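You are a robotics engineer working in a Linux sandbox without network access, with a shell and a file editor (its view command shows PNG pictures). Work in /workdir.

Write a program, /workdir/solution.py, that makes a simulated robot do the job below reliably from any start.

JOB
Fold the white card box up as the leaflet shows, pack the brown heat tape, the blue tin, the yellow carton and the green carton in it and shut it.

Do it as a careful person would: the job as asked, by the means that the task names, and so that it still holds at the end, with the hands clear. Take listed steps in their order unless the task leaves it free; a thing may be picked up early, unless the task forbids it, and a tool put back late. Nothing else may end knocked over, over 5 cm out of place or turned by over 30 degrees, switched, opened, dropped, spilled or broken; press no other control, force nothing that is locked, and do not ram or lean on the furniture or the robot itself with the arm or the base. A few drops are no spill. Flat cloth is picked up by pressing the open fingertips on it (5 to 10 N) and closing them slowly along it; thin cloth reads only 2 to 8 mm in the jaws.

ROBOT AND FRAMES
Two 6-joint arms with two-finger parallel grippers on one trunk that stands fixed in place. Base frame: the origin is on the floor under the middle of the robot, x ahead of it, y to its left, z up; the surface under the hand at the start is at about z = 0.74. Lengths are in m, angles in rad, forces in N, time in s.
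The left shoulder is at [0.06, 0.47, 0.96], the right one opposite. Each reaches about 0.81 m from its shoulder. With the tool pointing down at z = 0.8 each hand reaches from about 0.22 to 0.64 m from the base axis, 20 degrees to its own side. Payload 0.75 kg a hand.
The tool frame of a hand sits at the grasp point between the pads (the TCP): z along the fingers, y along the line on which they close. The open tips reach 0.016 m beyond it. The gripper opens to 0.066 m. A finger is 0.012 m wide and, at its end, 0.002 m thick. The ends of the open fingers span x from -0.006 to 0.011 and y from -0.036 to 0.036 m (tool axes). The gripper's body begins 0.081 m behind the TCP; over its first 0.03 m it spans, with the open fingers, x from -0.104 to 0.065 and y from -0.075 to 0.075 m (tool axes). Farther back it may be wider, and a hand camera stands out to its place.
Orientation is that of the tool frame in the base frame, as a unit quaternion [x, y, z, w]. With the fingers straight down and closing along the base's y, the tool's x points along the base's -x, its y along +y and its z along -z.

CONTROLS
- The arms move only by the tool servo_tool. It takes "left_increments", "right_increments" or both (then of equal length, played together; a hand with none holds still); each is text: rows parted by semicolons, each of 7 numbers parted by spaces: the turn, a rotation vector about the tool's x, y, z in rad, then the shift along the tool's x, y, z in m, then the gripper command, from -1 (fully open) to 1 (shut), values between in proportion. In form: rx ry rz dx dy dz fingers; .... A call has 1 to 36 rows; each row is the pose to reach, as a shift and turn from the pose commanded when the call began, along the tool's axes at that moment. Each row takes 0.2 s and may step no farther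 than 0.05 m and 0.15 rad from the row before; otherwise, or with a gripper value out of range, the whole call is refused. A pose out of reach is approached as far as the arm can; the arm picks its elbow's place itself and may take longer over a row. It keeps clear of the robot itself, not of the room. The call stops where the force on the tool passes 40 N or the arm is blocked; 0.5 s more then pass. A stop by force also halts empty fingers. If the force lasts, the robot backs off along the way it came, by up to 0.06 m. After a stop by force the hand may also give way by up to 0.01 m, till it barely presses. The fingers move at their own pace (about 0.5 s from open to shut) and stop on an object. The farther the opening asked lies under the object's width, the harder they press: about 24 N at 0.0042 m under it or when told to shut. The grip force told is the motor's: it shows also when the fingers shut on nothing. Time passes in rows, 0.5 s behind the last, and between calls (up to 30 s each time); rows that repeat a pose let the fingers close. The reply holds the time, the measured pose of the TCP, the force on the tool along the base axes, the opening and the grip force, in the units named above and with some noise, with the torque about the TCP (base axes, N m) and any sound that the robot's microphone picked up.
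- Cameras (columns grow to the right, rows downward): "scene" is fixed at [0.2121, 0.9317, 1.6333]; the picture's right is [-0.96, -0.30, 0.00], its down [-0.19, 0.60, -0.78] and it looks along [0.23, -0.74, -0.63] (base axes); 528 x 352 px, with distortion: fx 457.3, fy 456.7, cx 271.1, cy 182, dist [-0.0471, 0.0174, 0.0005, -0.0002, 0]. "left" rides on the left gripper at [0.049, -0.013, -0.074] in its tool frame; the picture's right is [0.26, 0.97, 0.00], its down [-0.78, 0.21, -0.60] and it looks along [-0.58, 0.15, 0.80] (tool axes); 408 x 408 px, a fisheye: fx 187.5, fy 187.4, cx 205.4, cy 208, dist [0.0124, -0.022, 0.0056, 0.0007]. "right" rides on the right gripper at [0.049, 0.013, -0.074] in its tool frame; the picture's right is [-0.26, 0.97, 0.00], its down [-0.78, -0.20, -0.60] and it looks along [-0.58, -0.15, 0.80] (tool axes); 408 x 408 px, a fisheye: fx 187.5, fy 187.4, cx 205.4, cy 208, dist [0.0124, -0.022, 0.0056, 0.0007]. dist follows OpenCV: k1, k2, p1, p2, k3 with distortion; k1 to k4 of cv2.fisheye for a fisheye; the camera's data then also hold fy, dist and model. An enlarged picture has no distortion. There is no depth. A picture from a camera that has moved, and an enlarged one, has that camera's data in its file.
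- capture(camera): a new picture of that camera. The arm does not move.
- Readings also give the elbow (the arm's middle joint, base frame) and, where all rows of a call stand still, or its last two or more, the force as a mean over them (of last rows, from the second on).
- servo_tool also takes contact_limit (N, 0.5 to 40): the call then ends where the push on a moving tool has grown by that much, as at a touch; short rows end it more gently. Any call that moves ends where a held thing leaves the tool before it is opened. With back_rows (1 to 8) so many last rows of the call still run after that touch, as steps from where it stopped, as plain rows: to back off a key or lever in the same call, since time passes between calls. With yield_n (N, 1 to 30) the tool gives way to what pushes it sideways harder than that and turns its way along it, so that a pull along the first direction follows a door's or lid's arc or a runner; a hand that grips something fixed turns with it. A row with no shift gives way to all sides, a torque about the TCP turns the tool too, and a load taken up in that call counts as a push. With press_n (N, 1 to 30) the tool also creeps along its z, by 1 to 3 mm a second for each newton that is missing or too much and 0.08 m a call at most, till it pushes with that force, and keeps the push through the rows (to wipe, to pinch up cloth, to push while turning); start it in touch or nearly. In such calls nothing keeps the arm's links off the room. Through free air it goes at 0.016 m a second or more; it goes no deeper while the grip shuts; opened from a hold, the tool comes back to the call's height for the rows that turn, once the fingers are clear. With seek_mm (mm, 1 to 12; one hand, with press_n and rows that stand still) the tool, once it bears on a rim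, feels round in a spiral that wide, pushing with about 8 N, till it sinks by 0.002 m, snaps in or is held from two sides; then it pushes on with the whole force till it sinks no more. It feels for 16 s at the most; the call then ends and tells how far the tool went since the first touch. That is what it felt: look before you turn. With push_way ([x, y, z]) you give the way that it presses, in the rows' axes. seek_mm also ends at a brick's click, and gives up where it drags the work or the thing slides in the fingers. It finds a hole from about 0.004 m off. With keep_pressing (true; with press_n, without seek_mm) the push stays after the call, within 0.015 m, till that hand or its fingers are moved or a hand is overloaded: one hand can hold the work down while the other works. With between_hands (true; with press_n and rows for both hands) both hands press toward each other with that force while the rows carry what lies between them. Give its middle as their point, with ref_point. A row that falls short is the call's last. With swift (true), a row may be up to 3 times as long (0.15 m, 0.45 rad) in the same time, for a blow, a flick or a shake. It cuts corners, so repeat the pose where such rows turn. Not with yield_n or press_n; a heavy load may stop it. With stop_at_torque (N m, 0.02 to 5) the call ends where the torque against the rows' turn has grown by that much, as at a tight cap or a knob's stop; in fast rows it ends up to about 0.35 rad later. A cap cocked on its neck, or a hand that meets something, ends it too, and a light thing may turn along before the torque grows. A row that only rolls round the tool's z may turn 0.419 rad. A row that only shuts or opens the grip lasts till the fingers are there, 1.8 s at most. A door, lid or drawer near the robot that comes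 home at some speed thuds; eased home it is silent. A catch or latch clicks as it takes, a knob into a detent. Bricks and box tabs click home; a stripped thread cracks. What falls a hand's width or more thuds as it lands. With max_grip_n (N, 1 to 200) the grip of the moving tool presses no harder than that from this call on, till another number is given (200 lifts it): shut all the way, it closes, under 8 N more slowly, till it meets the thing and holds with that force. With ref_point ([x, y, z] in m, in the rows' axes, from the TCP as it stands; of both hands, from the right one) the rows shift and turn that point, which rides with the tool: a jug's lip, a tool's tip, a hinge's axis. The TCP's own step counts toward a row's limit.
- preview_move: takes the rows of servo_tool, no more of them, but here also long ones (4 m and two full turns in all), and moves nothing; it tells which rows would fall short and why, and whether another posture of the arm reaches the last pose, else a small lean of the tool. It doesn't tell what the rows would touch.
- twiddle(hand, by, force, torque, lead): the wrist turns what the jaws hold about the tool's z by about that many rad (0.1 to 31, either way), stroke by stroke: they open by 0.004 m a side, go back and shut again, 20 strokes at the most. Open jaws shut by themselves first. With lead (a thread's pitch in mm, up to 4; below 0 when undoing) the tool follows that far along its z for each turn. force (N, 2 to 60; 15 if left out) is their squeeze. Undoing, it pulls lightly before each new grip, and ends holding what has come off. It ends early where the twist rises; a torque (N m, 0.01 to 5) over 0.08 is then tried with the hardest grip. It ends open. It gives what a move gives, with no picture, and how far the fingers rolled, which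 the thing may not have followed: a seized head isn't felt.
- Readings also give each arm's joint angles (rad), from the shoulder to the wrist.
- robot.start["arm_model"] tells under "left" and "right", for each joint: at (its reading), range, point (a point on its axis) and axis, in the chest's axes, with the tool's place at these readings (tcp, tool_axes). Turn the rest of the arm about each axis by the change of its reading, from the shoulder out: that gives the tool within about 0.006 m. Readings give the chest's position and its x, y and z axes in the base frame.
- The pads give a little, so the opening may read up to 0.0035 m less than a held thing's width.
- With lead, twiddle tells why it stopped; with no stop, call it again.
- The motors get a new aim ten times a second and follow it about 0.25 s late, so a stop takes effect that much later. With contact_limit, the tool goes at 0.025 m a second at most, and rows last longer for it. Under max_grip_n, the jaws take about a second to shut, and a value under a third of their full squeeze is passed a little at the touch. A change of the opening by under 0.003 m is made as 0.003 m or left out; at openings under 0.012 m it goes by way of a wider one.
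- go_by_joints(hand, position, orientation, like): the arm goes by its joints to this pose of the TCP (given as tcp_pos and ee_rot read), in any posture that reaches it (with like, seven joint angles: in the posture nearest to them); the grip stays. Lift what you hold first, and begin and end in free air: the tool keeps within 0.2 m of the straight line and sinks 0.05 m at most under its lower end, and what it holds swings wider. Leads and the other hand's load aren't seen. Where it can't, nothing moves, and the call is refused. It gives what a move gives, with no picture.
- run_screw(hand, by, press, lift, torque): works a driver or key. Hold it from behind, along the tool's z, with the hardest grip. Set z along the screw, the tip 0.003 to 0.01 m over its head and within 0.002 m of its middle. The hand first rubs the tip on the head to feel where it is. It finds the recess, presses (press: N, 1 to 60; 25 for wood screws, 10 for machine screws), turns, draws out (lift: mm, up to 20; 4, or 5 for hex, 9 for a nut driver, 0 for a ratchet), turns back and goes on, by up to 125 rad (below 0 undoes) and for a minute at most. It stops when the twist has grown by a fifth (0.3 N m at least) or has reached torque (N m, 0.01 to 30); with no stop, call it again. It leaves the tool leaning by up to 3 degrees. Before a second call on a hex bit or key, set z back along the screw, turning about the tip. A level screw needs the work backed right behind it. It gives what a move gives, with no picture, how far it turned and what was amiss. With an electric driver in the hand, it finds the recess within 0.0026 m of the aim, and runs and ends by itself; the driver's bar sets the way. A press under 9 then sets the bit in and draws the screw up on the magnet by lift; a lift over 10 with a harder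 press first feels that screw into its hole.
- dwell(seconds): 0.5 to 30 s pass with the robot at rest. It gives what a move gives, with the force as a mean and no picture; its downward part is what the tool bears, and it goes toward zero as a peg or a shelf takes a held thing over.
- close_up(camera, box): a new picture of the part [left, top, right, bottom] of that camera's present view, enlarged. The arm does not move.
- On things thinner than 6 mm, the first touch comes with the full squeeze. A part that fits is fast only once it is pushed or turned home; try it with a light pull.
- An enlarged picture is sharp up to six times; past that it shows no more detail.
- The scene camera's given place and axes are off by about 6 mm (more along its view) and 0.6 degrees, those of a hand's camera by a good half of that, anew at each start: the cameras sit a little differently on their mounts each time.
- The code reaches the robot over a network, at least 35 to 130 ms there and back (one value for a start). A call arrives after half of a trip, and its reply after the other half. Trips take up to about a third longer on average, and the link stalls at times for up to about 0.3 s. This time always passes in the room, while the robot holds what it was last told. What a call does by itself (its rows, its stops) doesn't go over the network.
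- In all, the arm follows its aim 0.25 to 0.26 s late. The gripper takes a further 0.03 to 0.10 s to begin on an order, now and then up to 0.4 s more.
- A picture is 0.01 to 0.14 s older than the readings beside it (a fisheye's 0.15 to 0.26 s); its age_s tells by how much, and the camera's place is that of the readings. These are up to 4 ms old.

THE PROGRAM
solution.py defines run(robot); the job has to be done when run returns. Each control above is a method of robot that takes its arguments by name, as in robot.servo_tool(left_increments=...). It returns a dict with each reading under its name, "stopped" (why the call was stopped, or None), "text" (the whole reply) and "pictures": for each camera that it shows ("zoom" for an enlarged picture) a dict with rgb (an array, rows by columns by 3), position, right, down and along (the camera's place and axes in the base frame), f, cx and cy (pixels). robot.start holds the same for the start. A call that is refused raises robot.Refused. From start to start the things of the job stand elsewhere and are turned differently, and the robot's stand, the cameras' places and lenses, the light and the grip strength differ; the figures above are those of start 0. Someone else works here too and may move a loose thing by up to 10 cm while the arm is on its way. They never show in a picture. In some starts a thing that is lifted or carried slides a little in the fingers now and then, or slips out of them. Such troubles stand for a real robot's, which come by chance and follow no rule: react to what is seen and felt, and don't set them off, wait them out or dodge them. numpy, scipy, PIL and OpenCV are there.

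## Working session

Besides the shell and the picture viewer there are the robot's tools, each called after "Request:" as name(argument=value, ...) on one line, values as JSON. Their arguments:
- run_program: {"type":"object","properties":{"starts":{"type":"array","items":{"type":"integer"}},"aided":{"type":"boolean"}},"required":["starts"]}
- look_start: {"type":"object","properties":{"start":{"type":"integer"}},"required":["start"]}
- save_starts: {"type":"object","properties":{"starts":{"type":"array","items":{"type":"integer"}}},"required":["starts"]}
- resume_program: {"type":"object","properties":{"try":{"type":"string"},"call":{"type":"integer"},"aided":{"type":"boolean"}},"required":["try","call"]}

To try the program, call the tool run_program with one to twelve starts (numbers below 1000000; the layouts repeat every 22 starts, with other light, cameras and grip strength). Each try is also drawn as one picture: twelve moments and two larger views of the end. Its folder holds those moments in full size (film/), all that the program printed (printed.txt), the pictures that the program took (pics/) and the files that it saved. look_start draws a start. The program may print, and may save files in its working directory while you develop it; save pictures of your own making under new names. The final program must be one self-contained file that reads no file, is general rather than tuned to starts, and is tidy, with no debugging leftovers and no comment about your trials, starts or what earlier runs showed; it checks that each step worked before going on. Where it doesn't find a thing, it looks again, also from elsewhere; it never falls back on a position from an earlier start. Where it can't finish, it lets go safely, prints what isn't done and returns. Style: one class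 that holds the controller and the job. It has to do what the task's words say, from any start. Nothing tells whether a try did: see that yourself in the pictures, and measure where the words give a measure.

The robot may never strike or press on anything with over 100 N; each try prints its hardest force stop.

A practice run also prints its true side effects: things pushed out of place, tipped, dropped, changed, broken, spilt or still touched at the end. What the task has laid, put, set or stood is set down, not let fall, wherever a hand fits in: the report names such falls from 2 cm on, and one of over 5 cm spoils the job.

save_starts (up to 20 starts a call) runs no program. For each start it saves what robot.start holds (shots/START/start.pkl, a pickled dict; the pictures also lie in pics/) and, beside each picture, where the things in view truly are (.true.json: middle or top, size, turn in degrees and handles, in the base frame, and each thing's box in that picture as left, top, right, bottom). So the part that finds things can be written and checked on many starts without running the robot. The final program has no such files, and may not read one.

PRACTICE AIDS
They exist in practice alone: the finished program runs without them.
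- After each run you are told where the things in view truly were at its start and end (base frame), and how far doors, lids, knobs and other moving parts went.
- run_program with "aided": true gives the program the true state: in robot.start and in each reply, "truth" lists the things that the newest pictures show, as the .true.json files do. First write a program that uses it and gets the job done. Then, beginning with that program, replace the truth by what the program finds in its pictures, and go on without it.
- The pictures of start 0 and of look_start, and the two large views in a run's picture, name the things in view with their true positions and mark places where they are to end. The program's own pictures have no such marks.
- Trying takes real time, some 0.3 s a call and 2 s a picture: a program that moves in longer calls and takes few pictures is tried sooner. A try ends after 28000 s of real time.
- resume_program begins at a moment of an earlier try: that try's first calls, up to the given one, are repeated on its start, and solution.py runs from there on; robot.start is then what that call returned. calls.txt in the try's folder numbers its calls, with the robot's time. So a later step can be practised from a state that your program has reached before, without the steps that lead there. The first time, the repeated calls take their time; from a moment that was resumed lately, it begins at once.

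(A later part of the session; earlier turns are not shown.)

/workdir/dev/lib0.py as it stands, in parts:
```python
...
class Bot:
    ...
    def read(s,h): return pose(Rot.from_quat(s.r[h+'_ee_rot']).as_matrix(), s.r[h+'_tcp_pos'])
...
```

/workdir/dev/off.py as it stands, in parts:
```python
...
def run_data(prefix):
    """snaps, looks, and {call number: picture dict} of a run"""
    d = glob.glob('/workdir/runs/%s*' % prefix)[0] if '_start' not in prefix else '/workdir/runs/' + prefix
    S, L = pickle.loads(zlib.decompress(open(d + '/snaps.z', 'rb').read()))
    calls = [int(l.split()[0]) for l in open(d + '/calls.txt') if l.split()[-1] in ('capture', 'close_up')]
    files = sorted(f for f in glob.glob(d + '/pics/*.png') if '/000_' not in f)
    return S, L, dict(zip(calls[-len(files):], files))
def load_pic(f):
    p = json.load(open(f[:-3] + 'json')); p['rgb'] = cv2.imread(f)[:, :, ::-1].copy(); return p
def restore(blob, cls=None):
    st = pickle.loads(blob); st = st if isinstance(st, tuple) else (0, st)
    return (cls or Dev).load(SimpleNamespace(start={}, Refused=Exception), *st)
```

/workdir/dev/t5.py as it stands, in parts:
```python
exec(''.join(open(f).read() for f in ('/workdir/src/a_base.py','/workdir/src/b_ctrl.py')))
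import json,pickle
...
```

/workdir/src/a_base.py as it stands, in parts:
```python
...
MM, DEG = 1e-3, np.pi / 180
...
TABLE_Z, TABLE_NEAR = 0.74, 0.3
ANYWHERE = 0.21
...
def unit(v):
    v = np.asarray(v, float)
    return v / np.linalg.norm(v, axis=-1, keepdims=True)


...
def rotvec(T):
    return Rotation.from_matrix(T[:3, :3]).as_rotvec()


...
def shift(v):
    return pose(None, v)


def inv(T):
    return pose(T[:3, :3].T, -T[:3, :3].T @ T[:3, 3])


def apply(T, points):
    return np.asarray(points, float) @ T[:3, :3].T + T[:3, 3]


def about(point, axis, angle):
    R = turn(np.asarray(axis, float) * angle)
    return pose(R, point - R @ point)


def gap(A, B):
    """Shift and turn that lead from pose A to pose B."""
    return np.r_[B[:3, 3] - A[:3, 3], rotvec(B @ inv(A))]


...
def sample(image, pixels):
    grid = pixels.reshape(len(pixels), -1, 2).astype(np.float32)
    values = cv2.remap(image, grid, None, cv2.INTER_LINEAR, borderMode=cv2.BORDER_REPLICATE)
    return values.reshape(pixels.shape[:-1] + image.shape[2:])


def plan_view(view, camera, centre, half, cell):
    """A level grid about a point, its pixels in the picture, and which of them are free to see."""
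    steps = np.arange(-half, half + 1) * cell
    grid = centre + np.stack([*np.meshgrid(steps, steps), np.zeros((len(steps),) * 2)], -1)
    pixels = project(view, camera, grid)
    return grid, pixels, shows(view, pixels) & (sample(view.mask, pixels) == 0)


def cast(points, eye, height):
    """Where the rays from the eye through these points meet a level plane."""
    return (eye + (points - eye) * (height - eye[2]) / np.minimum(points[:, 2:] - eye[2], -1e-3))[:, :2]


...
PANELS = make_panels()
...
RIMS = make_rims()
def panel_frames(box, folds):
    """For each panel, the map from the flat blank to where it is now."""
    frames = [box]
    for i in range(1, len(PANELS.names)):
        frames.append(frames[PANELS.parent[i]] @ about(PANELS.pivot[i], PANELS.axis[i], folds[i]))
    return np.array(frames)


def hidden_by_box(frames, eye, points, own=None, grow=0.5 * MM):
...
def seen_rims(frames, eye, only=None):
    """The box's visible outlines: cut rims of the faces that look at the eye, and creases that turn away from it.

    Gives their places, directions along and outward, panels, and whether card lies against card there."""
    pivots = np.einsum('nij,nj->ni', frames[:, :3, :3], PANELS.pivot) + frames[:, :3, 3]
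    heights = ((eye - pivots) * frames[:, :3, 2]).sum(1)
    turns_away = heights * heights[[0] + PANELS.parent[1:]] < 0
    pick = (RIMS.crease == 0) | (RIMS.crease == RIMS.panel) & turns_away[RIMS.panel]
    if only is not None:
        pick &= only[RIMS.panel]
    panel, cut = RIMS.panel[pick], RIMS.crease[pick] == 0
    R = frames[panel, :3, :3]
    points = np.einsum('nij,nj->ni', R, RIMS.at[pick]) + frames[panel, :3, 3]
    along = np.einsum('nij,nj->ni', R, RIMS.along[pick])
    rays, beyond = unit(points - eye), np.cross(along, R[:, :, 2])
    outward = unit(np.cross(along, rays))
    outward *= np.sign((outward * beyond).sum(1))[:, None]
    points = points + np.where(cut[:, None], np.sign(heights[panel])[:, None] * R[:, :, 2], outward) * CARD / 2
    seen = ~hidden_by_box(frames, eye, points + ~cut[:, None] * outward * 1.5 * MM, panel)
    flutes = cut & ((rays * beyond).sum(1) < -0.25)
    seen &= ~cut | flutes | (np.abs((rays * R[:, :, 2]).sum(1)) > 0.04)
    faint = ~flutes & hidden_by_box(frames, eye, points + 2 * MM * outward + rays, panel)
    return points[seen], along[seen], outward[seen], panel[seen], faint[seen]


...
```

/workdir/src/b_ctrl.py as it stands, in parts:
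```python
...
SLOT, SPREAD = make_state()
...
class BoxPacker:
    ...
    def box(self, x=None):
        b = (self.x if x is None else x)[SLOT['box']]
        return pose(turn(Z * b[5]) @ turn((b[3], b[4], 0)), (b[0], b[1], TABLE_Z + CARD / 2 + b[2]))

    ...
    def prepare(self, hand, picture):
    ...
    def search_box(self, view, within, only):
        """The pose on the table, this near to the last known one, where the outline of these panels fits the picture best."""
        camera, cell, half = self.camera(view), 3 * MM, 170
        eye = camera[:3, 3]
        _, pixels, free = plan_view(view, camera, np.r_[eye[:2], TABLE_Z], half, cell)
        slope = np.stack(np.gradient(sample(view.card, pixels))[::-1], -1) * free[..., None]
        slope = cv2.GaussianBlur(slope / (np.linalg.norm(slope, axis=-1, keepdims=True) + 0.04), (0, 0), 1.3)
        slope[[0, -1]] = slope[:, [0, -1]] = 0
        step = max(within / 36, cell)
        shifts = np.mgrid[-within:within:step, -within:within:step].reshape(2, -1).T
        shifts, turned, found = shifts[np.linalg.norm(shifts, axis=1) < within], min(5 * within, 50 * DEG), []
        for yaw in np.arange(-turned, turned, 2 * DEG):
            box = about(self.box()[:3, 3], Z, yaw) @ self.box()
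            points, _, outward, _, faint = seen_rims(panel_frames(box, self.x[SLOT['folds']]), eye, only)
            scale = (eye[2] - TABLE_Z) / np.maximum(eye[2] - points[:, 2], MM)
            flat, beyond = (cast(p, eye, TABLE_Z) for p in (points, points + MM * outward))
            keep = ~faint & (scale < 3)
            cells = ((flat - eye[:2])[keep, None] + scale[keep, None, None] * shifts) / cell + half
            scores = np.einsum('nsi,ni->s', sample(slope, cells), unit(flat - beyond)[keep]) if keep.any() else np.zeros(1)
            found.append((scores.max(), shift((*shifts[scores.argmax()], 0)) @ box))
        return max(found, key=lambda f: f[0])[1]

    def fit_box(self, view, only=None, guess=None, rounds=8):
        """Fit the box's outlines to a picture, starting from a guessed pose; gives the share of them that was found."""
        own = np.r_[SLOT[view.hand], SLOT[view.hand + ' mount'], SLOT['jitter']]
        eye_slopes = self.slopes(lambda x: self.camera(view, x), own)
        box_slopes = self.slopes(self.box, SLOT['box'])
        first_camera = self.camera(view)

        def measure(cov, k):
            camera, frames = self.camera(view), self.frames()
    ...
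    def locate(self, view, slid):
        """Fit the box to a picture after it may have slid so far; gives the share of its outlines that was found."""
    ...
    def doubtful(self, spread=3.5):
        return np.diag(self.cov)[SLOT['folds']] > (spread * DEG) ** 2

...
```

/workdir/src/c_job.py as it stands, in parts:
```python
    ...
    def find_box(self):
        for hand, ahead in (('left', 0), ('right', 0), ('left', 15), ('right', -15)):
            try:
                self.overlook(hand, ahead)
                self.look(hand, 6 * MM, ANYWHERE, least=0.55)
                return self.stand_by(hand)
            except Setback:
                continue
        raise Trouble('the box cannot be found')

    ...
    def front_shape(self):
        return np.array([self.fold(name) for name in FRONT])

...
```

```bash
cd /workdir && grep -n "" runs/074_start26/log.txt | sed -n '/#34[0-9]/,$p' | cut -c1-190 | head -120; cat dev/pic.py; python3 dev/pic.py 074_start26 355 428 550 554
```

```text
166:#342 lever_up r 381 102 -2.8 fit 0.82/80 (T-0 +1 -0)
167:   #345 hover flap r w 38.0/0N miss [ 0.1  1.5 -0.2] F [2 3 2]
168:   #347 squeezed flap r w 36.7(39.4)/9N miss [-0.2 -0.3 -0.7] F [-7 -8 21]
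169:   #348 top r w 33.4(36.2)/10N miss [-0.6 -1.0 -1.4] F [-10 -17  24]
170:#350 stroke r 381 102 -2.8 fit 0.51/75 (T+2 +13 +1) | flap 10/T17 FAILED
171:#355 find_box l 382 112 -2.3 fit 0.80/225 (T+1 +3 +0) | wing+ ~96
172:#361 hold_down l 383 113 -2.3 fit 0.88/106 (T+0 +2 +0) | wing+ 94
173:   #365 follow r w 29.3/3N miss [ 0.8 -0.6  0.8] F [-2 -9 -3]
174:   #366 follow r w 29.6/4N miss [ 0.9 -2.5 -0.5] F [ -4 -12  -3]
175:   #367 follow r w 29.1/3N miss [1.0 7.1 3.5] F [ -6 -14   3]
176:   #368 follow r w 28.9/2N miss [0.6 3.3 0.4] F [ -4 -13   5]
177:   #369 follow r w 28.7/1N miss [-2.4  1.2 -1.2] F [ -4 -11   7]
178:   #370 follow r w 28.7/1N miss [-2.5  1.1 -1.2] F [ -4 -10   4]
179:   #370 swung r w 28.7/1N miss [-2.5  1.1 -1.2] F [ -4 -10   4]
180:  #371 over | flap 130 (T+0 +2)
181:#373 step r 383 113 -2.6 fit 0.84/99 (T-0 +2 +1) | flap 70
182:#379 drag l 383 112 -2.5 fit 0.77/109 (T+0 +2 +1) | front 89
183:   #382 dragged l w 3.4/0N miss [ 0.4  0.3 -1.0] F [-5 10  8]
184:   #382 dragged r w 3.0/0N miss [ 0.9 -2.7 -0.6] F [7 8 1]
185:#384 drag l 383 67 -4.8 fit 0.76/197 (T+0 +2 -0)
186:#391 hold_down l 383 67 -4.9 fit 0.80/140 (T+0 +2 -0) | wing+ ~96
187:   #397 lifted r w 2.5/8N miss [-1.0  0.2  0.7] F [ -6 -17   0]
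188:  #398 lifted | lid 4 | wing- 91 (T+0 +3)
189:#401 raise_back r 383 67 -5.0 fit 0.74/179 (T-0 +3 +0) | back ~34 | lid ~-2
190:CHECKPOINT folding the back wall and the lid call 401 t 773.5
191:  #405 find_items brown 592 273 fill 0.59 (T-1 +4 +0 tilt 0) box [189.5 223.3]
192:  #405 find_items blue 524 -140 fill 0.74 (T+1 +3 +0 tilt 0) box [ 158.4 -194.5]
193:  #405 find_items yellow 547 54 fill 0.89 (T+1 +4 +0 +1 tilt 0) box [164.2   1.6]
194:  #405 find_items green 538 -30 fill 0.85 (T+2 +3 +0 +2 tilt 0) box [162.7 -83.3]
195:  plan brown heat tape left heading 100>85 lean 12>12 cost 2
196:  #407 approach brown 592 273 fill 0.85 (T-1 +4 +0 tilt 0) box [189.5 223.3]
197:   #412 at l w 61.2/0N miss [-4.4  0.6 -3.7] F [-14   3   4]
198:   #413 gripped l w 45.6(47.0)/16N miss [-3.5  1.5 -4.1] F [-7  2  4]
199:#415 carry l 383 67 -5.0 fit 0.11/115 (T-30 -64 +8) FAILED
200:#420 find_box l 383 67 -5.0 fit 0.23/57 (T-30 -64 +8) | lid -0 FAILED
201:#424 find_box r 383 67 -5.0 fit 0.44/241 (T-30 -64 +8) | back 32 | wing+ 94 FAILED
202:#428 find_box l 353 -4 2.5 fit 0.72/105 (T+0 +7 +1) | back ~34
203:  #432 find_items brown 539 395 fill 0.12 (T-195 -283 +0 tilt 0) box [203.0 390.6]
204:  #432 find_items blue 524 -140 fill 0.72 (T+1 +3 +0 tilt 0) box [ 165.2 -143.4]
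205:  #432 find_items yellow 548 54 fill 0.89 (T+0 +4 +0 +1 tilt 0) box [197.1  49.8]
206:  #432 find_items green 538 -30 fill 0.85 (T+2 +3 +0 +2 tilt 0) box [184.3 -34.1]
207:  #436 find_items brown 528 294 fill 0.14 (T-184 -182 +0 tilt 0) box [187.5 289.8]
208:  #436 find_items blue 523 -138 fill 0.78 (T+2 +1 +0 tilt 0) box [ 164.7 -141.4]
209:  #436 find_items yellow 548 57 fill 0.90 (T+0 +1 +0 -1 tilt 0) box [197.6  52.0]
210:  #436 find_items green 539 -29 fill 0.90 (T+1 +2 +0 +0 tilt 0) box [185.0 -32.8]
211:  #440 find_items brown 344 110 fill 0.93 (T+0 +2 +0 tilt 0) box [ -3.9 114.1]
212:  #440 find_items blue 522 -141 fill 0.71 (T+3 +4 +0 tilt 0) box [ 163.2 -143.9]
213:  #440 find_items yellow 547 54 fill 0.88 (T+1 +4 +0 +1 tilt 0) box [196.5  49.8]
214:  #440 find_items green 536 -30 fill 0.04 (T+4 +3 +0 -2 tilt 0) box [181.9 -34.4]
215:  plan brown heat tape left heading 88>92 lean 12>12 cost 1
216:  #442 approach brown 344 111 fill 0.88 (T+0 +1 +0 tilt 0) box [ -3.9 114.7]
217:   #445 at l w 61.2/0N miss [-1.3  0.4 -0.1] F [1 0 3]
218:   #446 gripped l w 46.7(47.0)/17N miss [-1.7  0.7 -1.3] F [ 4 -2  5]
219:#448 carry l 353 -3 2.5 fit 0.56/129 (T+0 +6 +1) | top 79/T90 | inner 101/T89 | back 32 | lid ~-2 | back ear- 99/T89 | wing+ ~92
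220:  #448 carry brown 320 25 fill 0.64 (T+0 +0 +1 tilt 0) box [-31.9  29.1]
221:   #451 down l w 46.7/16N miss [ 0.8  0.3 -0.2] F [ 0 -3  7]
222:  #454 leave brown 323 24 fill 0.80 (T-1 +1 +0 tilt 0) box [-29.0  28.0]
223:  plan blue tin right heading -84>-88 lean 12>12 cost 11
224:  #458 approach blue 524 -140 fill 0.63 (T+1 +3 +0 tilt 0) box [ 165.4 -144.3]
225:   #463 at r w 59.5/0N miss [ 1.0 -0.3  0.8] F [0 0 3]
226:   #464 gripped r w 43.5(45.0)/16N miss [ 1.5 -0.9  0.5] F [-5 -2  4]
227:#466 carry r 352 0 2.6 fit 0.63/83 (T+1 +3 +0) | top 78/T90 | inner 100/T89 | back ear- ~99
228:  #466 carry blue 384 27 fill 0.62 (T+1 +4 +1 tilt 0) box [33.5 25.0]
229:   #470 down r w 43.5/15N miss [ 0.4  0.2 -0.5] F [-6 -7  5]
230:  #473 leave blue 383 33 fill 0.74 (T-0 +1 +0 tilt 0) box [32.7 30.9]
231:  plan yellow carton left heading 120>120 lean 18>18 cost 6
232:  #477 approach yellow 547 56 fill 0.90 (T+1 +2 +0 +1 tilt 0) box [197.2  46.7]
233:   #481 at l w 15.6/0N miss [0.9 0.0 0.9] F [ 1 -2  3]
234:   #482 shoved l w 15.8/0N miss [-4.1  0.6 -0.4] F [13 -9  1]
235:  #484 leave yellow 507 48 fill 0.91 (T+0 +2 +0 +1 tilt 0) box [156.4  40.3]
236:  plan yellow carton right heading 222>-87 lean 30>24 cost 55
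237:  #488 approach yellow 505 48 fill 0.85 (T+2 +2 +0 +1 tilt 0) box [154.9  40.0]
238:   #492 at r w 48.3/0N miss [-1.1  0.4  1.0] F [-11 -14   5]
239:   #493 gripped r w 33.3(34.0)/15N miss [-0.8  1.4  0.7] F [-5 -5  3]
240:#495 carry r 352 2 3.3 fit 0.65/127 (T+1 +1 -0) | top 78/T90 | inner 100/T89 | lid -0 | back ear- 98/T89
241:  #495 carry yellow 322 -39 fill 0.68 (T+0 +5 +1 -3 tilt 6) box [-32.3 -39.2]
242:   #499 down r w 33.3/16N miss [1.9 0.8 2.1] F [-8 -9  8]
243:  #502 leave yellow 325 -27 fill 0.51 (T-0 -0 +0 +0 tilt 0) box [-28.2 -26.8]
244:  plan green carton right heading -137>-137 lean 18>18 cost 6
245:  #504 approach green 538 -29 fill 0.87 (T+2 +2 +0 -1 tilt 0) box [184.0 -41.0]
246:   #509 at r w 16.1/0N miss [-0.8  1.5  0.9] F [-4 -3  2]
247:   #510 shoved r w 16.1/0N miss [-6.6  4.4 -0.0] F [17 11  1]
248:  #512 leave green 519 -26 fill 0.88 (T+0 +2 +0 -1 tilt 0) box [165.2 -36.9]
249:  plan green carton right heading 177>-87 lean 24>24 cost 25
250:  #514 approach green 517 -26 fill 0.90 (T+2 +2 +0 +0 tilt 0) box [163.6 -36.8]
251:   #519 at r w 52.1/0N miss [ 1.9 -1.9  0.1] F [16 19 -7]
252:   #520 gripped r w 37.2(38.0)/15N miss [ 2.1 -2.5  1.9] F [1 2 1]
253:#522 carry r 353 2 2.5 fit 0.61/141 (T+0 +2 +0) | top 79/T90 | inner 100/T89 | wing+ 92/T94
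254:  #522 carry green 385 -30 fill 0.47 (T-0 -1 +2 +1 tilt 1) box [ 31.1 -33.4]
255:   #526 down r w 37.2/16N miss [-0.4  1.4 -1.2] F [-4 -4  4]
256:  #529 leave green 386 -23 fill 0.75 (T+0 +0 +0 +0 tilt 0) box [ 31.7 -27.0]
257:CHECKPOINT packing call 531 t 1041.0
258:#533 bring_lid l 353 3 2.3 fit 0.54/114 (T+0 +1 +1) | top 81/T90 | inner 100/T89 | back ~117 | back ear- ~91 | wing+ ~92
259:#542 tuck_flap l 352 0 2.2 fit 0.55/103 (T+2 +3 +1) | top 81/T90 | inner 100/T89 | back 88/T32 | lid ~6 | back ear- 92/T89
260:#550 find_box l 352 0 2.2 fit 0.27/197 (T+2 +3 +1) | top 81/T90 | inner ~100 | back ~88 | lid 6/T-0 | back ear- ~92 | wing+ 92/T94 FAILED
261:#554 find_box r 352 0 2.2 fit 0.30/103 (T+2 +3 +1) | top 81/T90 | back 88/T32 | lid 6/T-0 | wing+ 92/T94 FAILED
262:#558 find_box l 352 0 2.2 fit 0.23/133 (T+2 +3 +1) | top ~81 | back ~88 | lid 6/T-0 | wing+ 92/T94 FAILED
263:#562 find_box r 352 0 2.2 fit 0.10/53 (T+2 +3 +1) | top 81/T90 | lid 6/T-0 | back ear- 92/T89 | wing+ 92/T94 FAILED
264:ion.py", line 1970, in run
265:    job(j)
266:    ~~~^^^
267:  File "solution.py", line 1977, in job
268:    j.go()
269:    ~~~~^^
270:  File "solution.py", line 1963, in go
271:    step(); self.stage = k + 1; self.save(what)
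272:    ~~~~^^
273:  File "solution.py", line 1820, in shut
274:    self.until('shutting the lid', lambda: self.fold('back') > 80 and self.fold('back') + self.fold('lid') > 174,
275:    ~~~~~~~~~~^^^^^^^^^^^^^^^^^^^^^^^^^^^^^^^^^^^^^^^^^^^^^^^^^^^^^^^^^^^^^^^^^^^^^^^^^^^^^^^^^^^^^^^^^^^^^^^^^^^
276:               self.shut_lid, ['back', 'lid', 'flap'])
277:               ^^^^^^^^^^^^^^^^^^^^^^^^^^^^^^^^^^^^^^^
278:  File "solution.py", line 1034, in until
279:    self.recover(creases)
280:    ~~~~~~~~~~~~^^^^^^^^^
281:  File "solution.py", line 1051, in recover
282:    self.find_box()
283:    ~~~~~~~~~~~~~^^
284:  File "solution.py", line 1061, in find_box
285:    raise Trouble('the box cannot be found')
"""pic.py run call... -> tmp/m.png montage of the pictures of these calls"""
import sys,glob,cv2,numpy as np
run=sys.argv[1]; d='/workdir/runs/'+run if '_start' in run else glob.glob('/workdir/runs/%s*'%run)[0]
calls=[int(l.split()[0]) for l in open(d+'/calls.txt') if l.split()[-1] in('capture','close_up')]
files=sorted(f for f in glob.glob(d+'/pics/*.png') if '/000_' not in f); P=dict(zip(calls[-len(files):],files))
ims=[]
for c in map(int,sys.argv[2:]):
    c=min(P,key=lambda k:abs(k-c)); im=cv2.imread(P[c]); s=560/im.shape[1]; im=cv2.resize(im,None,fx=s,fy=s,interpolation=cv2.INTER_CUBIC)
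    im=cv2.copyMakeBorder(im,0,560-im.shape[0],0,0,0); cv2.putText(im,str(c),(5,22),0,.8,(0,255,255),2); ims.append(im)
n=min(3,len(ims)) if len(ims)!=4 else 2
while len(ims)%n: ims.append(0*ims[0])
cv2.imwrite('/workdir/tmp/m.png',np.vstack([np.hstack(ims[i:i+n]) for i in range(0,len(ims),n)]))
```

View /workdir/tmp/m.png

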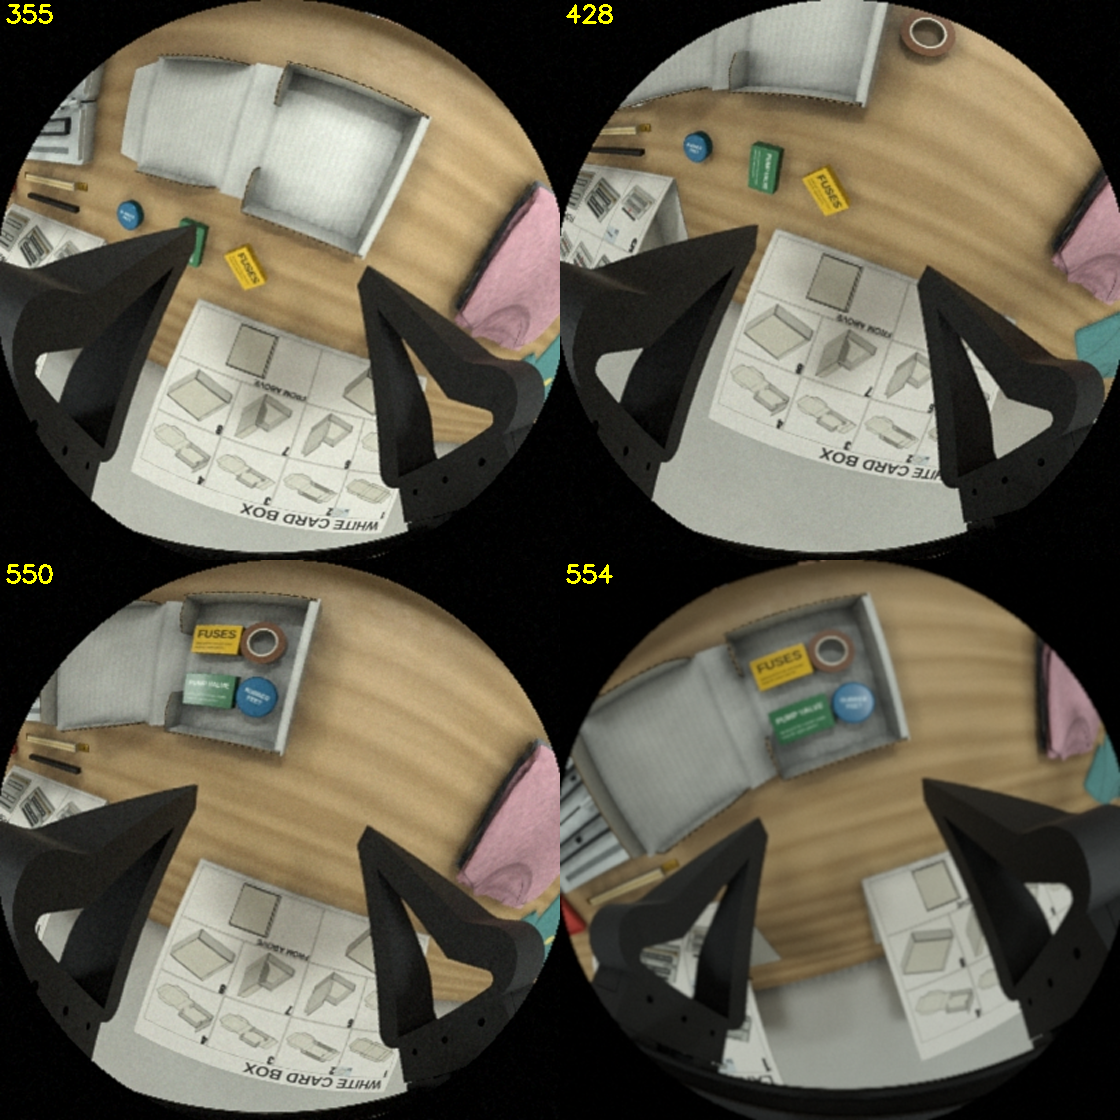

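```bash
cd /workdir && cat > dev/t34.py <<'EOF'
exec(open('/workdir/dev/off.py').read())
S,L,P=run_data(sys.argv[1]); l=[l for l in L if l['n']==int(sys.argv[2])][0]
j=restore(l['state']); ref=restore(S[l['n']]).box()
view=j.prepare(l['hand'], load_pic(P[l['n']]))
known = PANELS.moved_by @ j.doubtful(10) == 0
print([n for n,k in zip(PANELS.names,known) if k])
for a in np.arange(0,6.2,.8):
    j.x[SLOT['box'][[0,1,5]]]=ref[0,3]+.1*np.cos(a),ref[1,3]+.1*np.sin(a),rotvec(ref)[2]+.1
    g=j.search_box(view, ANYWHERE, known); e=gap(g,ref); print('%.1f'%a, e[:2]*1000, '%.0f'%(e[5]/DEG))
camera, cell, half = j.camera(view), 3 * MM, 170
eye = camera[:3, 3]
_, pixels, free = plan_view(view, camera, np.r_[eye[:2], TABLE_Z], half, cell)
im=sample(view.rgb, pixels)
slope = np.stack(np.gradient(sample(view.card, pixels))[::-1], -1) * free[..., None]
slope = cv2.GaussianBlur(slope / (np.linalg.norm(slope, axis=-1, keepdims=True) + 0.04), (0, 0), 1.3)
a=cv2.resize(im[:,:,::-1],None,fx=2,fy=2); b=cv2.resize(np.clip(128+127*np.dstack([slope,0*slope[...,0]]),0,255).astype(np.uint8),None,fx=2,fy=2)
points, _, outward, _, faint = seen_rims(panel_frames(ref, j.x[SLOT['folds']]), eye, known)
flat, beyond = (cast(p, eye, TABLE_Z) for p in (points, points + MM * outward))
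cells=(flat-eye[:2])/cell+half; sc=(sample(slope,cells[:,None])[:,0]*unit(flat-beyond)).sum(1)
print('true score',sc[~faint].sum(),(~faint).sum())
for c,s,f in zip(cells,sc,faint):
    if not f: cv2.circle(a,tuple(int(v) for v in c*2+.5),1,(0,255,0) if s>.15 else (0,0,255) if s<-.05 else (0,255,255),-1)
cv2.imwrite('/workdir/tmp/m.png',np.hstack([a,b]))
EOF
python3 dev/t34.py 074_start26 355
```

```text
['base', 'front', 'top', 'inner', 'back', 'lid', 'side+', 'side-', 'front ear+', 'front ear-', 'back ear+', 'back ear-', 'wing+', 'wing-']
0.0 [ -0.8 -23.3] 0
0.8 [ 0.3 -1.7] 0
1.6 [-2.9 -0.8] 0
2.4 [ -31.3 -160.9] 0
3.2 [ -28.5 -157.5] 0
4.0 [  1.2 -11.8] 0
4.8 [ -2.9 -11.2] 0
5.6 [56.6 39.8] -18
true score 42.34662237827307 199
```

View /workdir/tmp/m.png

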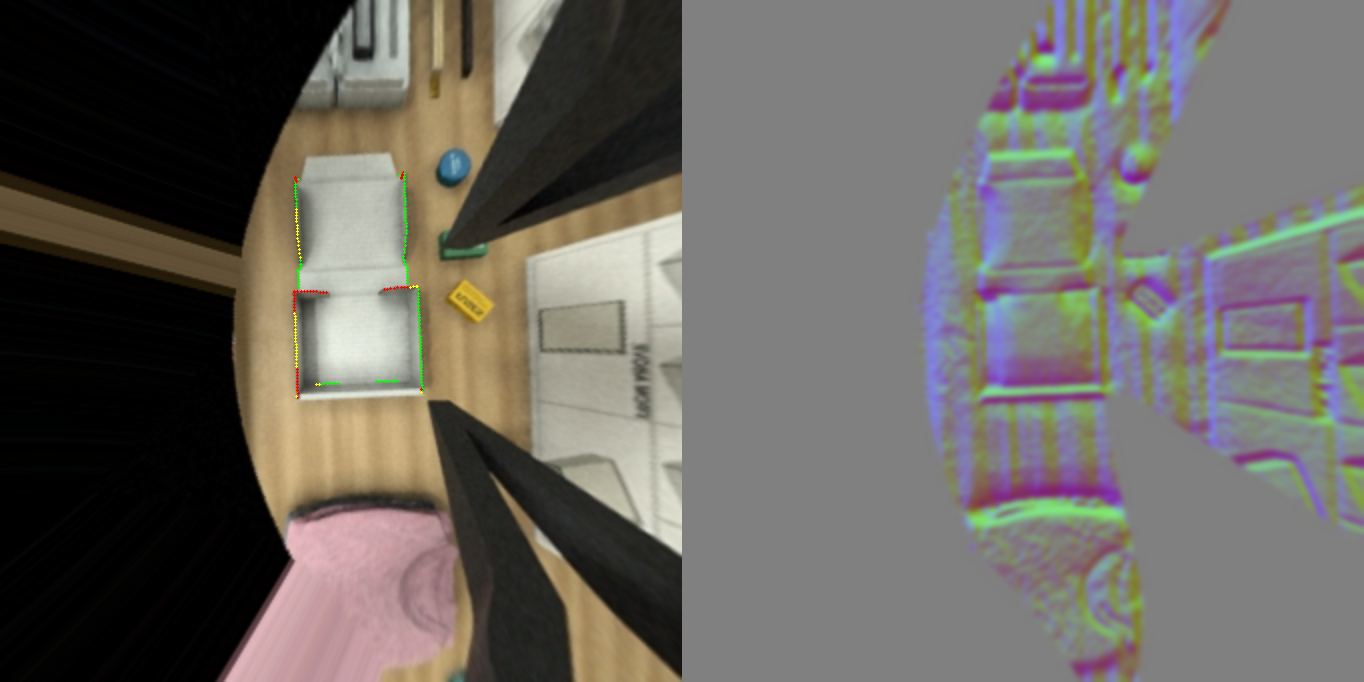

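```bash
cd /workdir && cat >> dev/t34.py <<'EOF'
print(dict(zip(PANELS.names,np.round(j.x[SLOT['folds']]/DEG))))
points, _, outward, panel, faint = seen_rims(panel_frames(ref, j.x[SLOT['folds']]), eye, known)
for i,n in enumerate(PANELS.names):
    if (panel==i).any(): print(n,(panel==i).sum(),faint[panel==i].sum(), apply(inv(ref),points[panel==i]).min(0)*1000,apply(inv(ref),points[panel==i]).max(0)*1000)
print(apply(inv(ref),eye)*1000)
print([(PANELS.names[i],PANELS.names[c],((RIMS.panel==i)&(RIMS.crease==c)).sum()) for i,c in sorted(set(zip(RIMS.panel,RIMS.crease)))][:14])
EOF
python3 dev/t34.py 074_start26 355 | tail -18
```

```text
5.6 [56.6 39.8] -18
true score 42.34662237827307 199
{'base': np.float64(0.0), 'front': np.float64(90.0), 'top': np.float64(90.0), 'inner': np.float64(90.0), 'back': np.float64(-0.0), 'lid': np.float64(0.0), 'flap': np.float64(10.0), 'side+': np.float64(88.0), 'side-': np.float64(90.0), 'front ear+': np.float64(89.0), 'front ear-': np.float64(89.0), 'back ear+': np.float64(90.0), 'back ear-': np.float64(90.0), 'wing+': np.float64(97.0), 'wing-': np.float64(93.0)}
base 18 0 [-60.6  62.6   1.4] [60.6 62.6  1.4]
front 4 0 [-82.3  70.5  36.0] [82.3 70.5 38.1]
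top 41 41 [-78.2  68.6  38.5] [78.2 73.3 39.6]
inner 35 35 [-78.0  62.9   3.2] [78.0 63.8 36.1]
back 16 0 [ -81.3 -109.7    1.1] [ 81.3 -82.2   1.3]
lid 8 1 [ -77.3 -242.6    1.1] [  77.3 -111.7    1.2]
side+ 34 0 [ 81.4 -66.4  37.0] [81.4 66.4 37.0]
side- 34 0 [-80.0 -66.4  37.0] [-80.0  66.4  37.0]
front ear+ 1 0 [80.7 67.0 35.2] [80.7 67.0 35.2]
back ear+ 27 16 [ 37.0 -67.0   2.6] [ 80.7 -66.8  35.9]
back ear- 27 16 [-79.6 -67.0   2.3] [-36.7 -66.6  35.2]
wing+ 34 2 [  72.5 -234.2    1.7] [  75.7 -116.3   28.7]
wing- 34 3 [ -75.8 -234.2    1.8] [ -74.2 -116.3   28.9]
[-21.7  -0.2 287.9]
[('base', 'base', np.int64(44)), ('base', 'front', np.int64(40)), ('base', 'back', np.int64(40)), ('base', 'side+', np.int64(33)), ('base', 'side-', np.int64(33)), ('front', 'base', np.int64(20)), ('front', 'front', np.int64(41)), ('front', 'top', np.int64(39)), ('top', 'base', np.int64(2)), ('top', 'top', np.int64(39)), ('top', 'inner', np.int64(39)), ('inner', 'base', np.int64(49)), ('inner', 'inner', np.int64(39)), ('back', 'base', np.int64(20))]
```

```bash
cd /workdir && cat dev/t30.py; (time python3 dev/t30.py 074 > tmp/t30_before.txt) 2>&1 | grep real; tail -50 tmp/t30_before.txt | cut -c1-170
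```

```text
"""replay all looks with priors repaired from the truth; prints only errors. t30.py RUN [who..]"""
exec(open('/workdir/dev/off.py').read())
import time
def replay(run, only):
    S,L,P=run_data(run); out=[]; good=[]; known={}
    off=np.median([(b['truth']['box']['centre'][:2]-restore(S[b['n']]).box()[:2,3])*1000 for b in L[9:40] if 'box' in b['truth']],0)
    for l in L:
        T=l['truth']; prev=dict(known); known.update({n:a for n,a in T.items() if n in PANELS.names})
        if l['n'] not in P or only and l['who'] not in only or l['who'] in('calibrate','get_bearings'): continue
        j=restore(l['state']); d=j.doubtful(); who=l['who']
        for n,dd in zip(PANELS.names,d):
            if not dd and n in T and abs(j.fold(n)-T[n])>5: j.expect(n,T[n],1.5)
        if who=='stroke' and d[PANELS.index['inner']] and not d[PANELS.index['top']]:
            for n in FRONT[1:]: j.expect(n,5,7)
        if who=='raise_front':
            for n,a,s in zip(FRONT,(46,10,10),(18,6,6)): j.expect(n,a,s)
        if who=='shut_lid':
            for n,a in dict(back=88,lid=93,flap=85).items(): j.expect(n,a,2)
        d=j.doubtful(); prior={n:j.fold(n) for n in PANELS.names}
        def pic(hand): j.view=j.prepare(hand, load_pic(P[l['n']])); return j.view
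        j.picture=pic; t=time.time(); f=''
        try: BoxPacker.look(j,l['hand'],*((l['slid'],l['far'],l['least']) if 'far' in l else (6*MM,ANYWHERE) if l['slid']>.5 else (1.5*MM,) if l['who']=='carry' else (l['slid'],)))
        except Setback: f=' FAILED'
        s=''
        for n in PANELS.names[1:]:
            if n not in T: continue
            e=j.fold(n)-T[n]
            if n in('top','inner'):
                e=j.fold('top')+j.fold('inner')-known.get('top',0)-known.get('inner',0)
            if abs(e)>5: s+=' | %s %.0f>%.0f/T%.0f'%(n,prior[n],j.fold(n),T[n])
        if 'box' in T and not f:
            e=(T['box']['centre'][:2]-j.box()[:2,3])*1000
            if np.abs(e-off).max()>3: s+=' | box %+.0f %+.0f'%tuple(e-off)
        if s or f or time.time()-t>6: out.append('%s #%d %s fit %.2f %.0fs%s%s'%(run[-2:],l['n'],who,j.share,time.time()-t,s,f))
        else: good.append((round(float(j.share),2),who))
    return out+['%s good %d lowest %s'%(run,len(good),sorted(good)[:3])]
if __name__=='__main__':
    from multiprocessing import Pool
    cv2.setNumThreads(1)
    runs=[os.path.basename(d) for d in sorted(glob.glob('/workdir/runs/%s*'%sys.argv[1]))]
    with Pool(2) as p:
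        for o in p.starmap(replay,[(r,sys.argv[2:]) for r in runs],1): print('\n'.join(o))
real	4m49.869s
074_start23 good 57 lowest [(0.64, 'bring_lid'), (0.65, 'carry'), (0.67, 'carry')]
24 #113 step fit 0.81 4s | back ear+ -17>-17/T-1
24 #222 raise_front fit 0.77 7s
24 #473 step fit 0.81 1s | box -4 +1
24 #532 carry fit 0.56 1s | box -1 +9
24 #551 carry fit 0.48 2s FAILED
074_start24 good 66 lowest [(0.66, 'drag'), (0.67, 'carry'), (0.67, 'drag')]
25 #171 step fit 0.87 4s | back ear+ -17>-16/T-10
074_start25 good 67 lowest [(0.74, 'hold_down'), (0.74, 'stroke'), (0.74, 'stroke')]
26 #115 step fit 0.85 4s | back ear+ -17>-14/T-1
26 #355 find_box fit 0.64 4s | box +1 +12
26 #401 raise_back fit 0.73 2s | box -1 +3
26 #415 carry fit 0.12 1s FAILED
26 #420 find_box fit 0.15 4s FAILED
26 #428 find_box fit 0.18 3s FAILED
26 #448 carry fit 0.53 1s | box -1 +6
26 #466 carry fit 0.61 0s | box -0 +6
26 #550 find_box fit 0.65 6s | lid 6>5/T-0 | flap 69>55/T70 | box +0 +7
26 #554 find_box fit 0.67 5s | flap 69>100/T70
26 #558 find_box fit 0.70 6s | box +0 +7
074_start26 good 54 lowest [(0.58, 'tuck_flap'), (0.6, 'find_box'), (0.63, 'bring_lid')]
28 #363 stroke fit 0.84 2s | back ear+ 91>-1/T90
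28 #371 stroke fit 0.83 2s | back ear+ 90>-1/T90
074_start28 good 56 lowest [(0.68, 'drag'), (0.69, 'stroke'), (0.69, 'stroke')]
30 #135 step fit 0.81 2s | back ear+ -17>-14/T-1
30 #161 step fit 0.84 1s | back ear+ -17>-20/T-14
074_start30 good 79 lowest [(0.5, 'shut_lid'), (0.61, 'carry'), (0.64, 'carry')]
31 #264 drag fit 0.65 0s | box -1 +5
31 #431 stroke fit 0.83 1s | back ear+ 91>-1/T87
074_start31 good 59 lowest [(0.67, 'hold_down'), (0.7, 'drag'), (0.7, 'drag')]
40 #466 carry fit 0.66 0s | box +0 +4
40 #549 shut_lid fit 0.59 1s | box -3 +3
074_start40 good 59 lowest [(0.61, 'carry'), (0.65, 'bring_lid'), (0.66, 'carry')]
```

```bash
cd /workdir && python3 - <<'EOF'
import re
p='src/a_base.py'; s=open(p).read()
s=s.replace("faint = ~flutes & hidden_by_box(frames, eye, points + 2 * MM * outward + rays, panel)","faint = ~flutes & hidden_by_box(frames, eye, eye + 5 * (points + 1.5 * MM * outward - eye), panel)")
open(p,'w').write(s)
p='src/b_ctrl.py'; s=open(p).read()
s=s.replace("slope = np.stack(np.gradient(sample(view.card, pixels))[::-1], -1) * free[..., None]","slope = np.stack(np.gradient(sample(-view.tint.sum(2), pixels))[::-1], -1) * free[..., None]")
open(p,'w').write(s)
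EOF
sed -i 's/np.gradient(sample(view.card, pixels))/np.gradient(sample(-view.tint.sum(2), pixels))/' dev/t34.py
python3 dev/t34.py 074_start26 355 | head -12;  python3 dev/t34.py 074_start26 428 | head -10
```

```text
['base', 'front', 'top', 'inner', 'back', 'lid', 'side+', 'side-', 'front ear+', 'front ear-', 'back ear+', 'back ear-', 'wing+', 'wing-']
0.0 [5.0 0.0] -2
0.8 [ 0.3 -1.7] 0
1.6 [-2.9 -0.8] 0
2.4 [-2.1 -3.4] 0
3.2 [0.7 0.0] -2
4.0 [  1.2 -11.8] 0
4.8 [ -2.9 -11.2] 0
5.6 [ 4.1 -1.0] 0
true score 110.96587253461104 217
{'base': np.float64(0.0), 'front': np.float64(90.0), 'top': np.float64(90.0), 'inner': np.float64(90.0), 'back': np.float64(-0.0), 'lid': np.float64(0.0), 'flap': np.float64(10.0), 'side+': np.float64(88.0), 'side-': np.float64(90.0), 'front ear+': np.float64(89.0), 'front ear-': np.float64(89.0), 'back ear+': np.float64(90.0), 'back ear-': np.float64(90.0), 'wing+': np.float64(97.0), 'wing-': np.float64(93.0)}
base 18 18 [-60.6  62.6   1.4] [60.6 62.6  1.4]
['base', 'front', 'top', 'inner', 'back', 'lid', 'flap', 'side+', 'side-', 'front ear+', 'front ear-', 'back ear+', 'back ear-', 'wing+', 'wing-']
0.0 [-0.8 -5.8] 0
0.8 [ 0.3 -7.6] 0
1.6 [ 2.9 -6.6] -2
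2.4 [-2.1 -9.2] 0
3.2 [-5.2 -5.8] 0
4.0 [-4.6 -6.0] 0
4.8 [-2.9 -5.4] 2
5.6 [-1.7 -6.9] 0
true score 55.545815667546094 281
```

View /workdir/tmp/m.png

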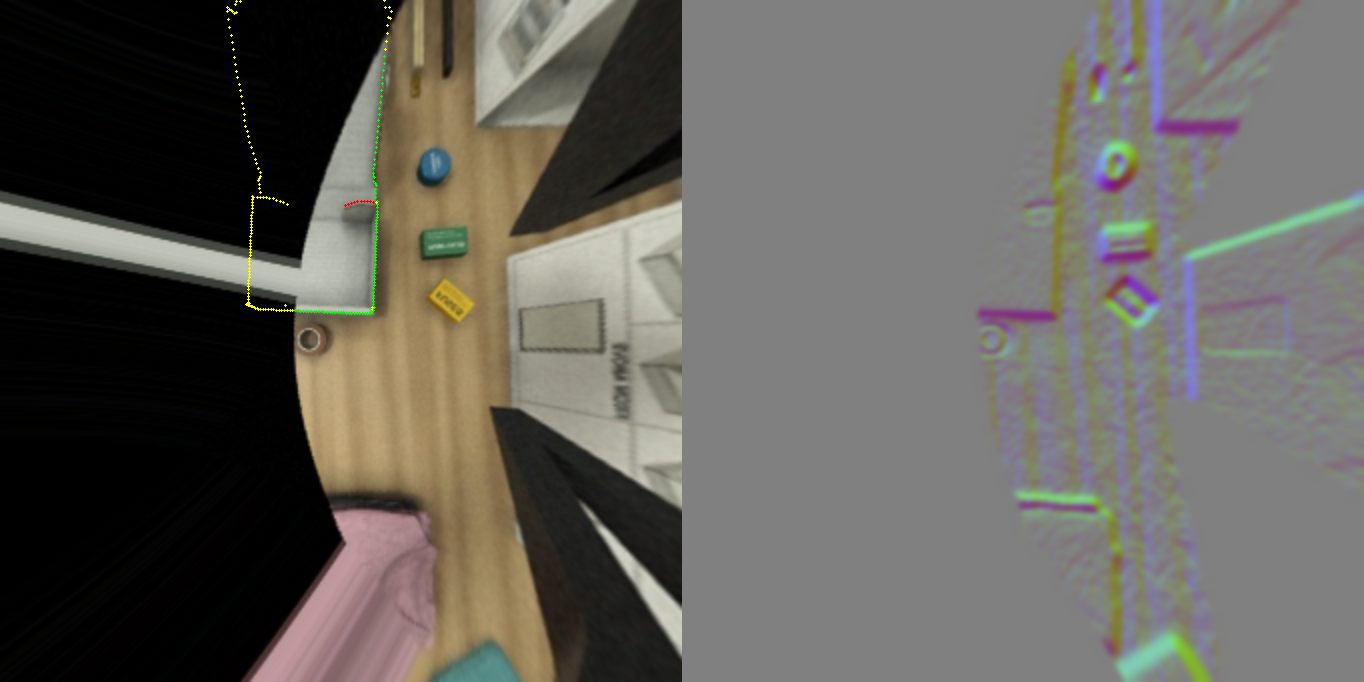

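```bash
cd /workdir && python3 - <<'EOF'
p='src/b_ctrl.py'; s=open(p).read()
a=s.index("        step = max(within / 36, cell)"); b=s.index("    def fit_box(")
s=s[:a]+'''        best = self.box()
        for within in (within, 20 * MM):
            step = max(within / 36, cell)
            shifts = np.mgrid[-within:within:step, -within:within:step].reshape(2, -1).T
            shifts, turned, found = shifts[np.linalg.norm(shifts, axis=1) < within], min(5 * within, 50 * DEG), []
            for yaw in np.arange(-turned, turned, 2 * DEG):
                box = about(best[:3, 3], Z, yaw) @ best
                points, _, outward, _, faint = seen_rims(panel_frames(box, self.x[SLOT['folds']]), eye, only)
                scale = (eye[2] - TABLE_Z) / np.maximum(eye[2] - points[:, 2], MM)
                flat, beyond = (cast(p, eye, TABLE_Z) for p in (points, points + MM * outward))
                keep = ~faint & (scale < 3)
                cells = ((flat - eye[:2])[keep, None] + scale[keep, None, None] * shifts) / cell + half
                scores = np.einsum('nsi,ni->s', sample(slope, cells), unit(flat - beyond)[keep]) if keep.any() else np.zeros(1)
                found.append((scores.max(), shift((*shifts[scores.argmax()], 0)) @ box))
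            best = max(found, key=lambda f: f[0])[1]
        return best

'''+s[b:]
open(p,'w').write(s)
p='src/c_job.py'; s=open(p).read()
s=s.replace("(('left', 0), ('right', 0), ('left', 15), ('right', -15))","(('left', -5), ('right', -5), ('left', -20), ('right', 10))")
open(p,'w').write(s)
EOF
python3 dev/t34.py 074_start26 355 | sed -n 2,10p; time python3 dev/t32.py 067,071,074 first;  time python3 dev/t33.py 074 find_box shut_lid drag hold_down | awk '{ if ($6*$6>36 || $7*$7>36 || $11<0.6 || $12*$12>9 || $13*$13>9) print; else n++ } END {print n, "good"}'
```

```text
0.0 [-2.0 -1.0] -0
0.8 [-0.7 -2.7] -0
1.6 [-0.9 -1.8] -0
2.4 [-0.1 -1.4] -0
3.2 [-0.3 -1.0] -0
4.0 [ 0.2 -0.8] -0
4.8 [-0.9 -3.2] -0
5.6 [ 0.1 -2.0] -0
true score 110.96587253461104 217

looks 24 slowest 4.222471475601196
start23 #264 drag h143 guess +0 +3 +1 | fit 0.71 +0 +6 -0  1.7s
start23 #269 drag h194 guess -1 +1 -1 | fit 0.65 -0 +8 -0  1.7s
start23 #369 drag h142 guess -1 +2 -1 | fit 0.67 -0 +8 -0  1.8s
start24 #210 hold_down h104 guess +19 -82 +1 | fit 0.18 +16 -87 +2  2.2s
start24 #254 drag h137 guess -0 +1 -1 | fit 0.70 +0 +8 +0  1.6s
start24 #259 drag h189 guess -0 +1 -1 | fit 0.65 -0 +7 -0  1.7s
start24 #294 drag h137 guess -1 +1 -1 | fit 0.71 -0 +8 -0  1.8s
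start24 #299 drag h188 guess -1 -0 -0 | fit 0.65 -0 +5 -0  1.8s
start24 #335 drag h138 guess -1 +3 -0 | fit 0.71 -0 +8 -0  1.7s
start24 #340 drag h189 guess -1 +2 -1 | fit 0.64 -0 +5 -0  1.9s
start24 #388 drag h138 guess -1 +3 -1 | fit 0.71 -0 +9 -0  2.1s
start24 #393 drag h189 guess -1 +1 -1 | fit 0.65 -0 +5 -0  1.8s
start24 #479 drag h137 guess -2 +2 -1 | fit 0.40 -1 +3 -3  2.4s
start25 #294 drag h147 guess -2 +3 -2 | fit 0.66 +0 +10 -0  1.8s
start25 #312 drag h146 guess +0 +3 +0 | fit 0.70 +1 +9 -0  2.5s
start25 #317 drag h193 guess -2 +0 +0 | fit 0.56 +0 +8 -0  1.8s
start25 #344 drag h144 guess -2 +3 -2 | fit 0.67 -0 +10 -0  2.4s
start25 #349 drag h195 guess -0 +0 +0 | fit 0.66 -0 +7 -0  1.6s
start25 #384 drag h144 guess -3 +5 -3 | fit 0.65 -0 +9 -0  1.6s
start25 #389 drag h194 guess -2 -0 +0 | fit 0.69 -0 +7 -0  2.0s
start25 #509 drag h145 guess -2 +2 -1 | fit 0.69 +1 +8 +0  1.6s
start25 #514 drag h195 guess +1 +0 -1 | fit 0.70 +0 +6 -0  1.9s
start26 #208 hold_down h103 guess +20 -24 -1 | fit 0.66 -0 -0 -0  2.2s
start26 #247 drag h132 guess -2 +3 -1 | fit 0.70 +0 +8 +0  2.0s
start26 #252 drag h185 guess -1 +0 -0 | fit 0.66 +1 +7 -0  1.9s
start26 #266 drag h133 guess -0 +2 +0 | fit 0.69 +1 +8 -0  1.6s
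start26 #271 drag h184 guess -2 -1 -0 | fit 0.65 +0 +7 -0  1.8s
start26 #379 drag h131 guess -1 +2 +1 | fit 0.70 +0 +8 -0  1.8s
start26 #428 find_box h274 guess +0 -7 +1 | fit 0.72 +0 +0 -0  2.0s
start26 #550 find_box h290 guess -1 -2 -1 | fit 0.65 -1 +4 -0  1.1s
start26 #558 find_box h273 guess -1 +0 -2 | fit 0.70 -1 +4 +0  1.0s
start28 #197 hold_down h108 guess +16 -73 +2 | fit 0.18 +14 -81 +3  2.6s
start28 #240 drag h142 guess -0 +2 +0 | fit 0.71 +0 +8 +0  2.1s
start28 #245 drag h193 guess +2 +1 -1 | fit 0.63 -0 +8 -0  2.2s
start28 #248 drag h143 guess -1 +2 -0 | fit 0.72 -0 +8 -0  2.5s
start28 #253 drag h192 guess +1 +0 +0 | fit 0.70 -0 +6 -0  1.9s
start28 #288 drag h140 guess +0 +1 +1 | fit 0.72 -0 +9 -0  2.5s
start28 #293 drag h192 guess -2 -2 +1 | fit 0.69 -0 +6 -0  2.5s
start28 #385 drag h141 guess -1 +0 -0 | fit 0.70 +1 +8 -0  2.3s
start28 #390 drag h191 guess -2 -0 +1 | fit 0.74 -0 +6 -0  2.5s
start30 #282 drag h140 guess +1 +2 -1 | fit 0.71 +0 +9 -0  2.3s
start30 #287 drag h191 guess -3 -1 +1 | fit 0.60 -0 +8 -0  2.2s
start30 #328 drag h140 guess -0 +2 -1 | fit 0.71 -0 +9 -0  2.3s
start30 #333 drag h191 guess +1 +1 -0 | fit 0.69 -0 +6 -0  2.1s
start30 #360 drag h140 guess -2 +3 -1 | fit 0.72 -0 +8 -0  2.4s
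start30 #365 drag h192 guess -1 +1 -0 | fit 0.68 -0 +6 -0  2.5s
start30 #478 drag h139 guess -2 +2 -1 | fit 0.72 +1 +8 -0  2.6s
start30 #483 drag h189 guess -1 -0 -1 | fit 0.72 -0 +5 -0  2.6s
start30 #519 drag h139 guess -0 +1 -1 | fit 0.73 -0 +9 -0  2.3s
start30 #524 drag h190 guess -2 -0 +1 | fit 0.70 +0 +4 -0  3.4s
start30 #531 hold_down h124 guess -20 +5 +5 | fit 0.81 -0 -0 -0  3.1s
start31 #269 drag h189 guess -0 -7 +0 | fit 0.70 -0 -3 -0  2.4s
start31 #323 drag h135 guess -1 +1 -1 | fit 0.69 -0 +7 -0  1.9s
start31 #328 drag h188 guess -0 -2 +0 | fit 0.68 -0 +4 -0  2.0s
start31 #388 drag h137 guess -2 +3 -1 | fit 0.74 +0 +6 -0  2.3s
start40 #306 drag h142 guess -3 +3 -2 | fit 0.67 +0 +7 -0  1.7s
start40 #311 drag h196 guess -1 -0 +0 | fit 0.59 -0 +7 -0  1.8s
start40 #413 drag h142 guess +0 +2 +0 | fit 0.67 +0 +8 -0  1.7s
start40 #418 drag h194 guess +1 +1 -0 | fit 0.72 +0 +4 -0  1.9s
113 good
real	0m44.812s
user	1m24.338s
sys	0m1.836s

real	7m53.458s
user	13m46.201s
sys	0m9.304s
```

```bash
cd /workdir && cat > dev/t35.py <<'EOF'
"""t35.py run call slid_mm: overlay of locate()"""
exec(open('/workdir/dev/off.py').read())
S,L,P=run_data(sys.argv[1]); ims=[]
for n in sys.argv[3:]:
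  l=[l for l in L if l['n']==int(n)][0]
  for slid in map(float,sys.argv[2].split(',')):
    j=restore(l['state']); ref=restore(S[l['n']]).box()
    view=j.prepare(l['hand'], load_pic(P[l['n']]))
    sh=j.locate(view,slid*MM); print(n,slid,'%.2f'%sh, gap(j.box(),ref)[:2]*1000, apply(inv(ref),j.camera(view)[:3,3])*1000, j.front_shape())
    im = cv2.resize(view.rgb[:, :, ::-1], None, fx=2, fy=2, interpolation=cv2.INTER_CUBIC)
    for p, hit, f in zip(view.rims.pixels, view.hit, view.rims.faint):
        cv2.circle(im, tuple(int(round((c + .5) * 2 - .5)) for c in p), 1 if f else 2, (0, 200, 0) if hit else (0, 0, 255), -1)
    ims.append(im)
cv2.imwrite('/workdir/tmp/m.png',np.vstack([np.hstack(ims[i:i+2]) for i in range(0,len(ims),2)]))
EOF
python3 dev/t35.py 074_start24 3,45 254
```

```text
254 3.0 0.64 [-0.1  0.0] [-43.1  96.8 136.1] [88.1 89.6 89.5]
254 45.0 0.70 [0.4 7.8] [-43.1  96.9 136.0] [90.2 89.5 89.5]
```

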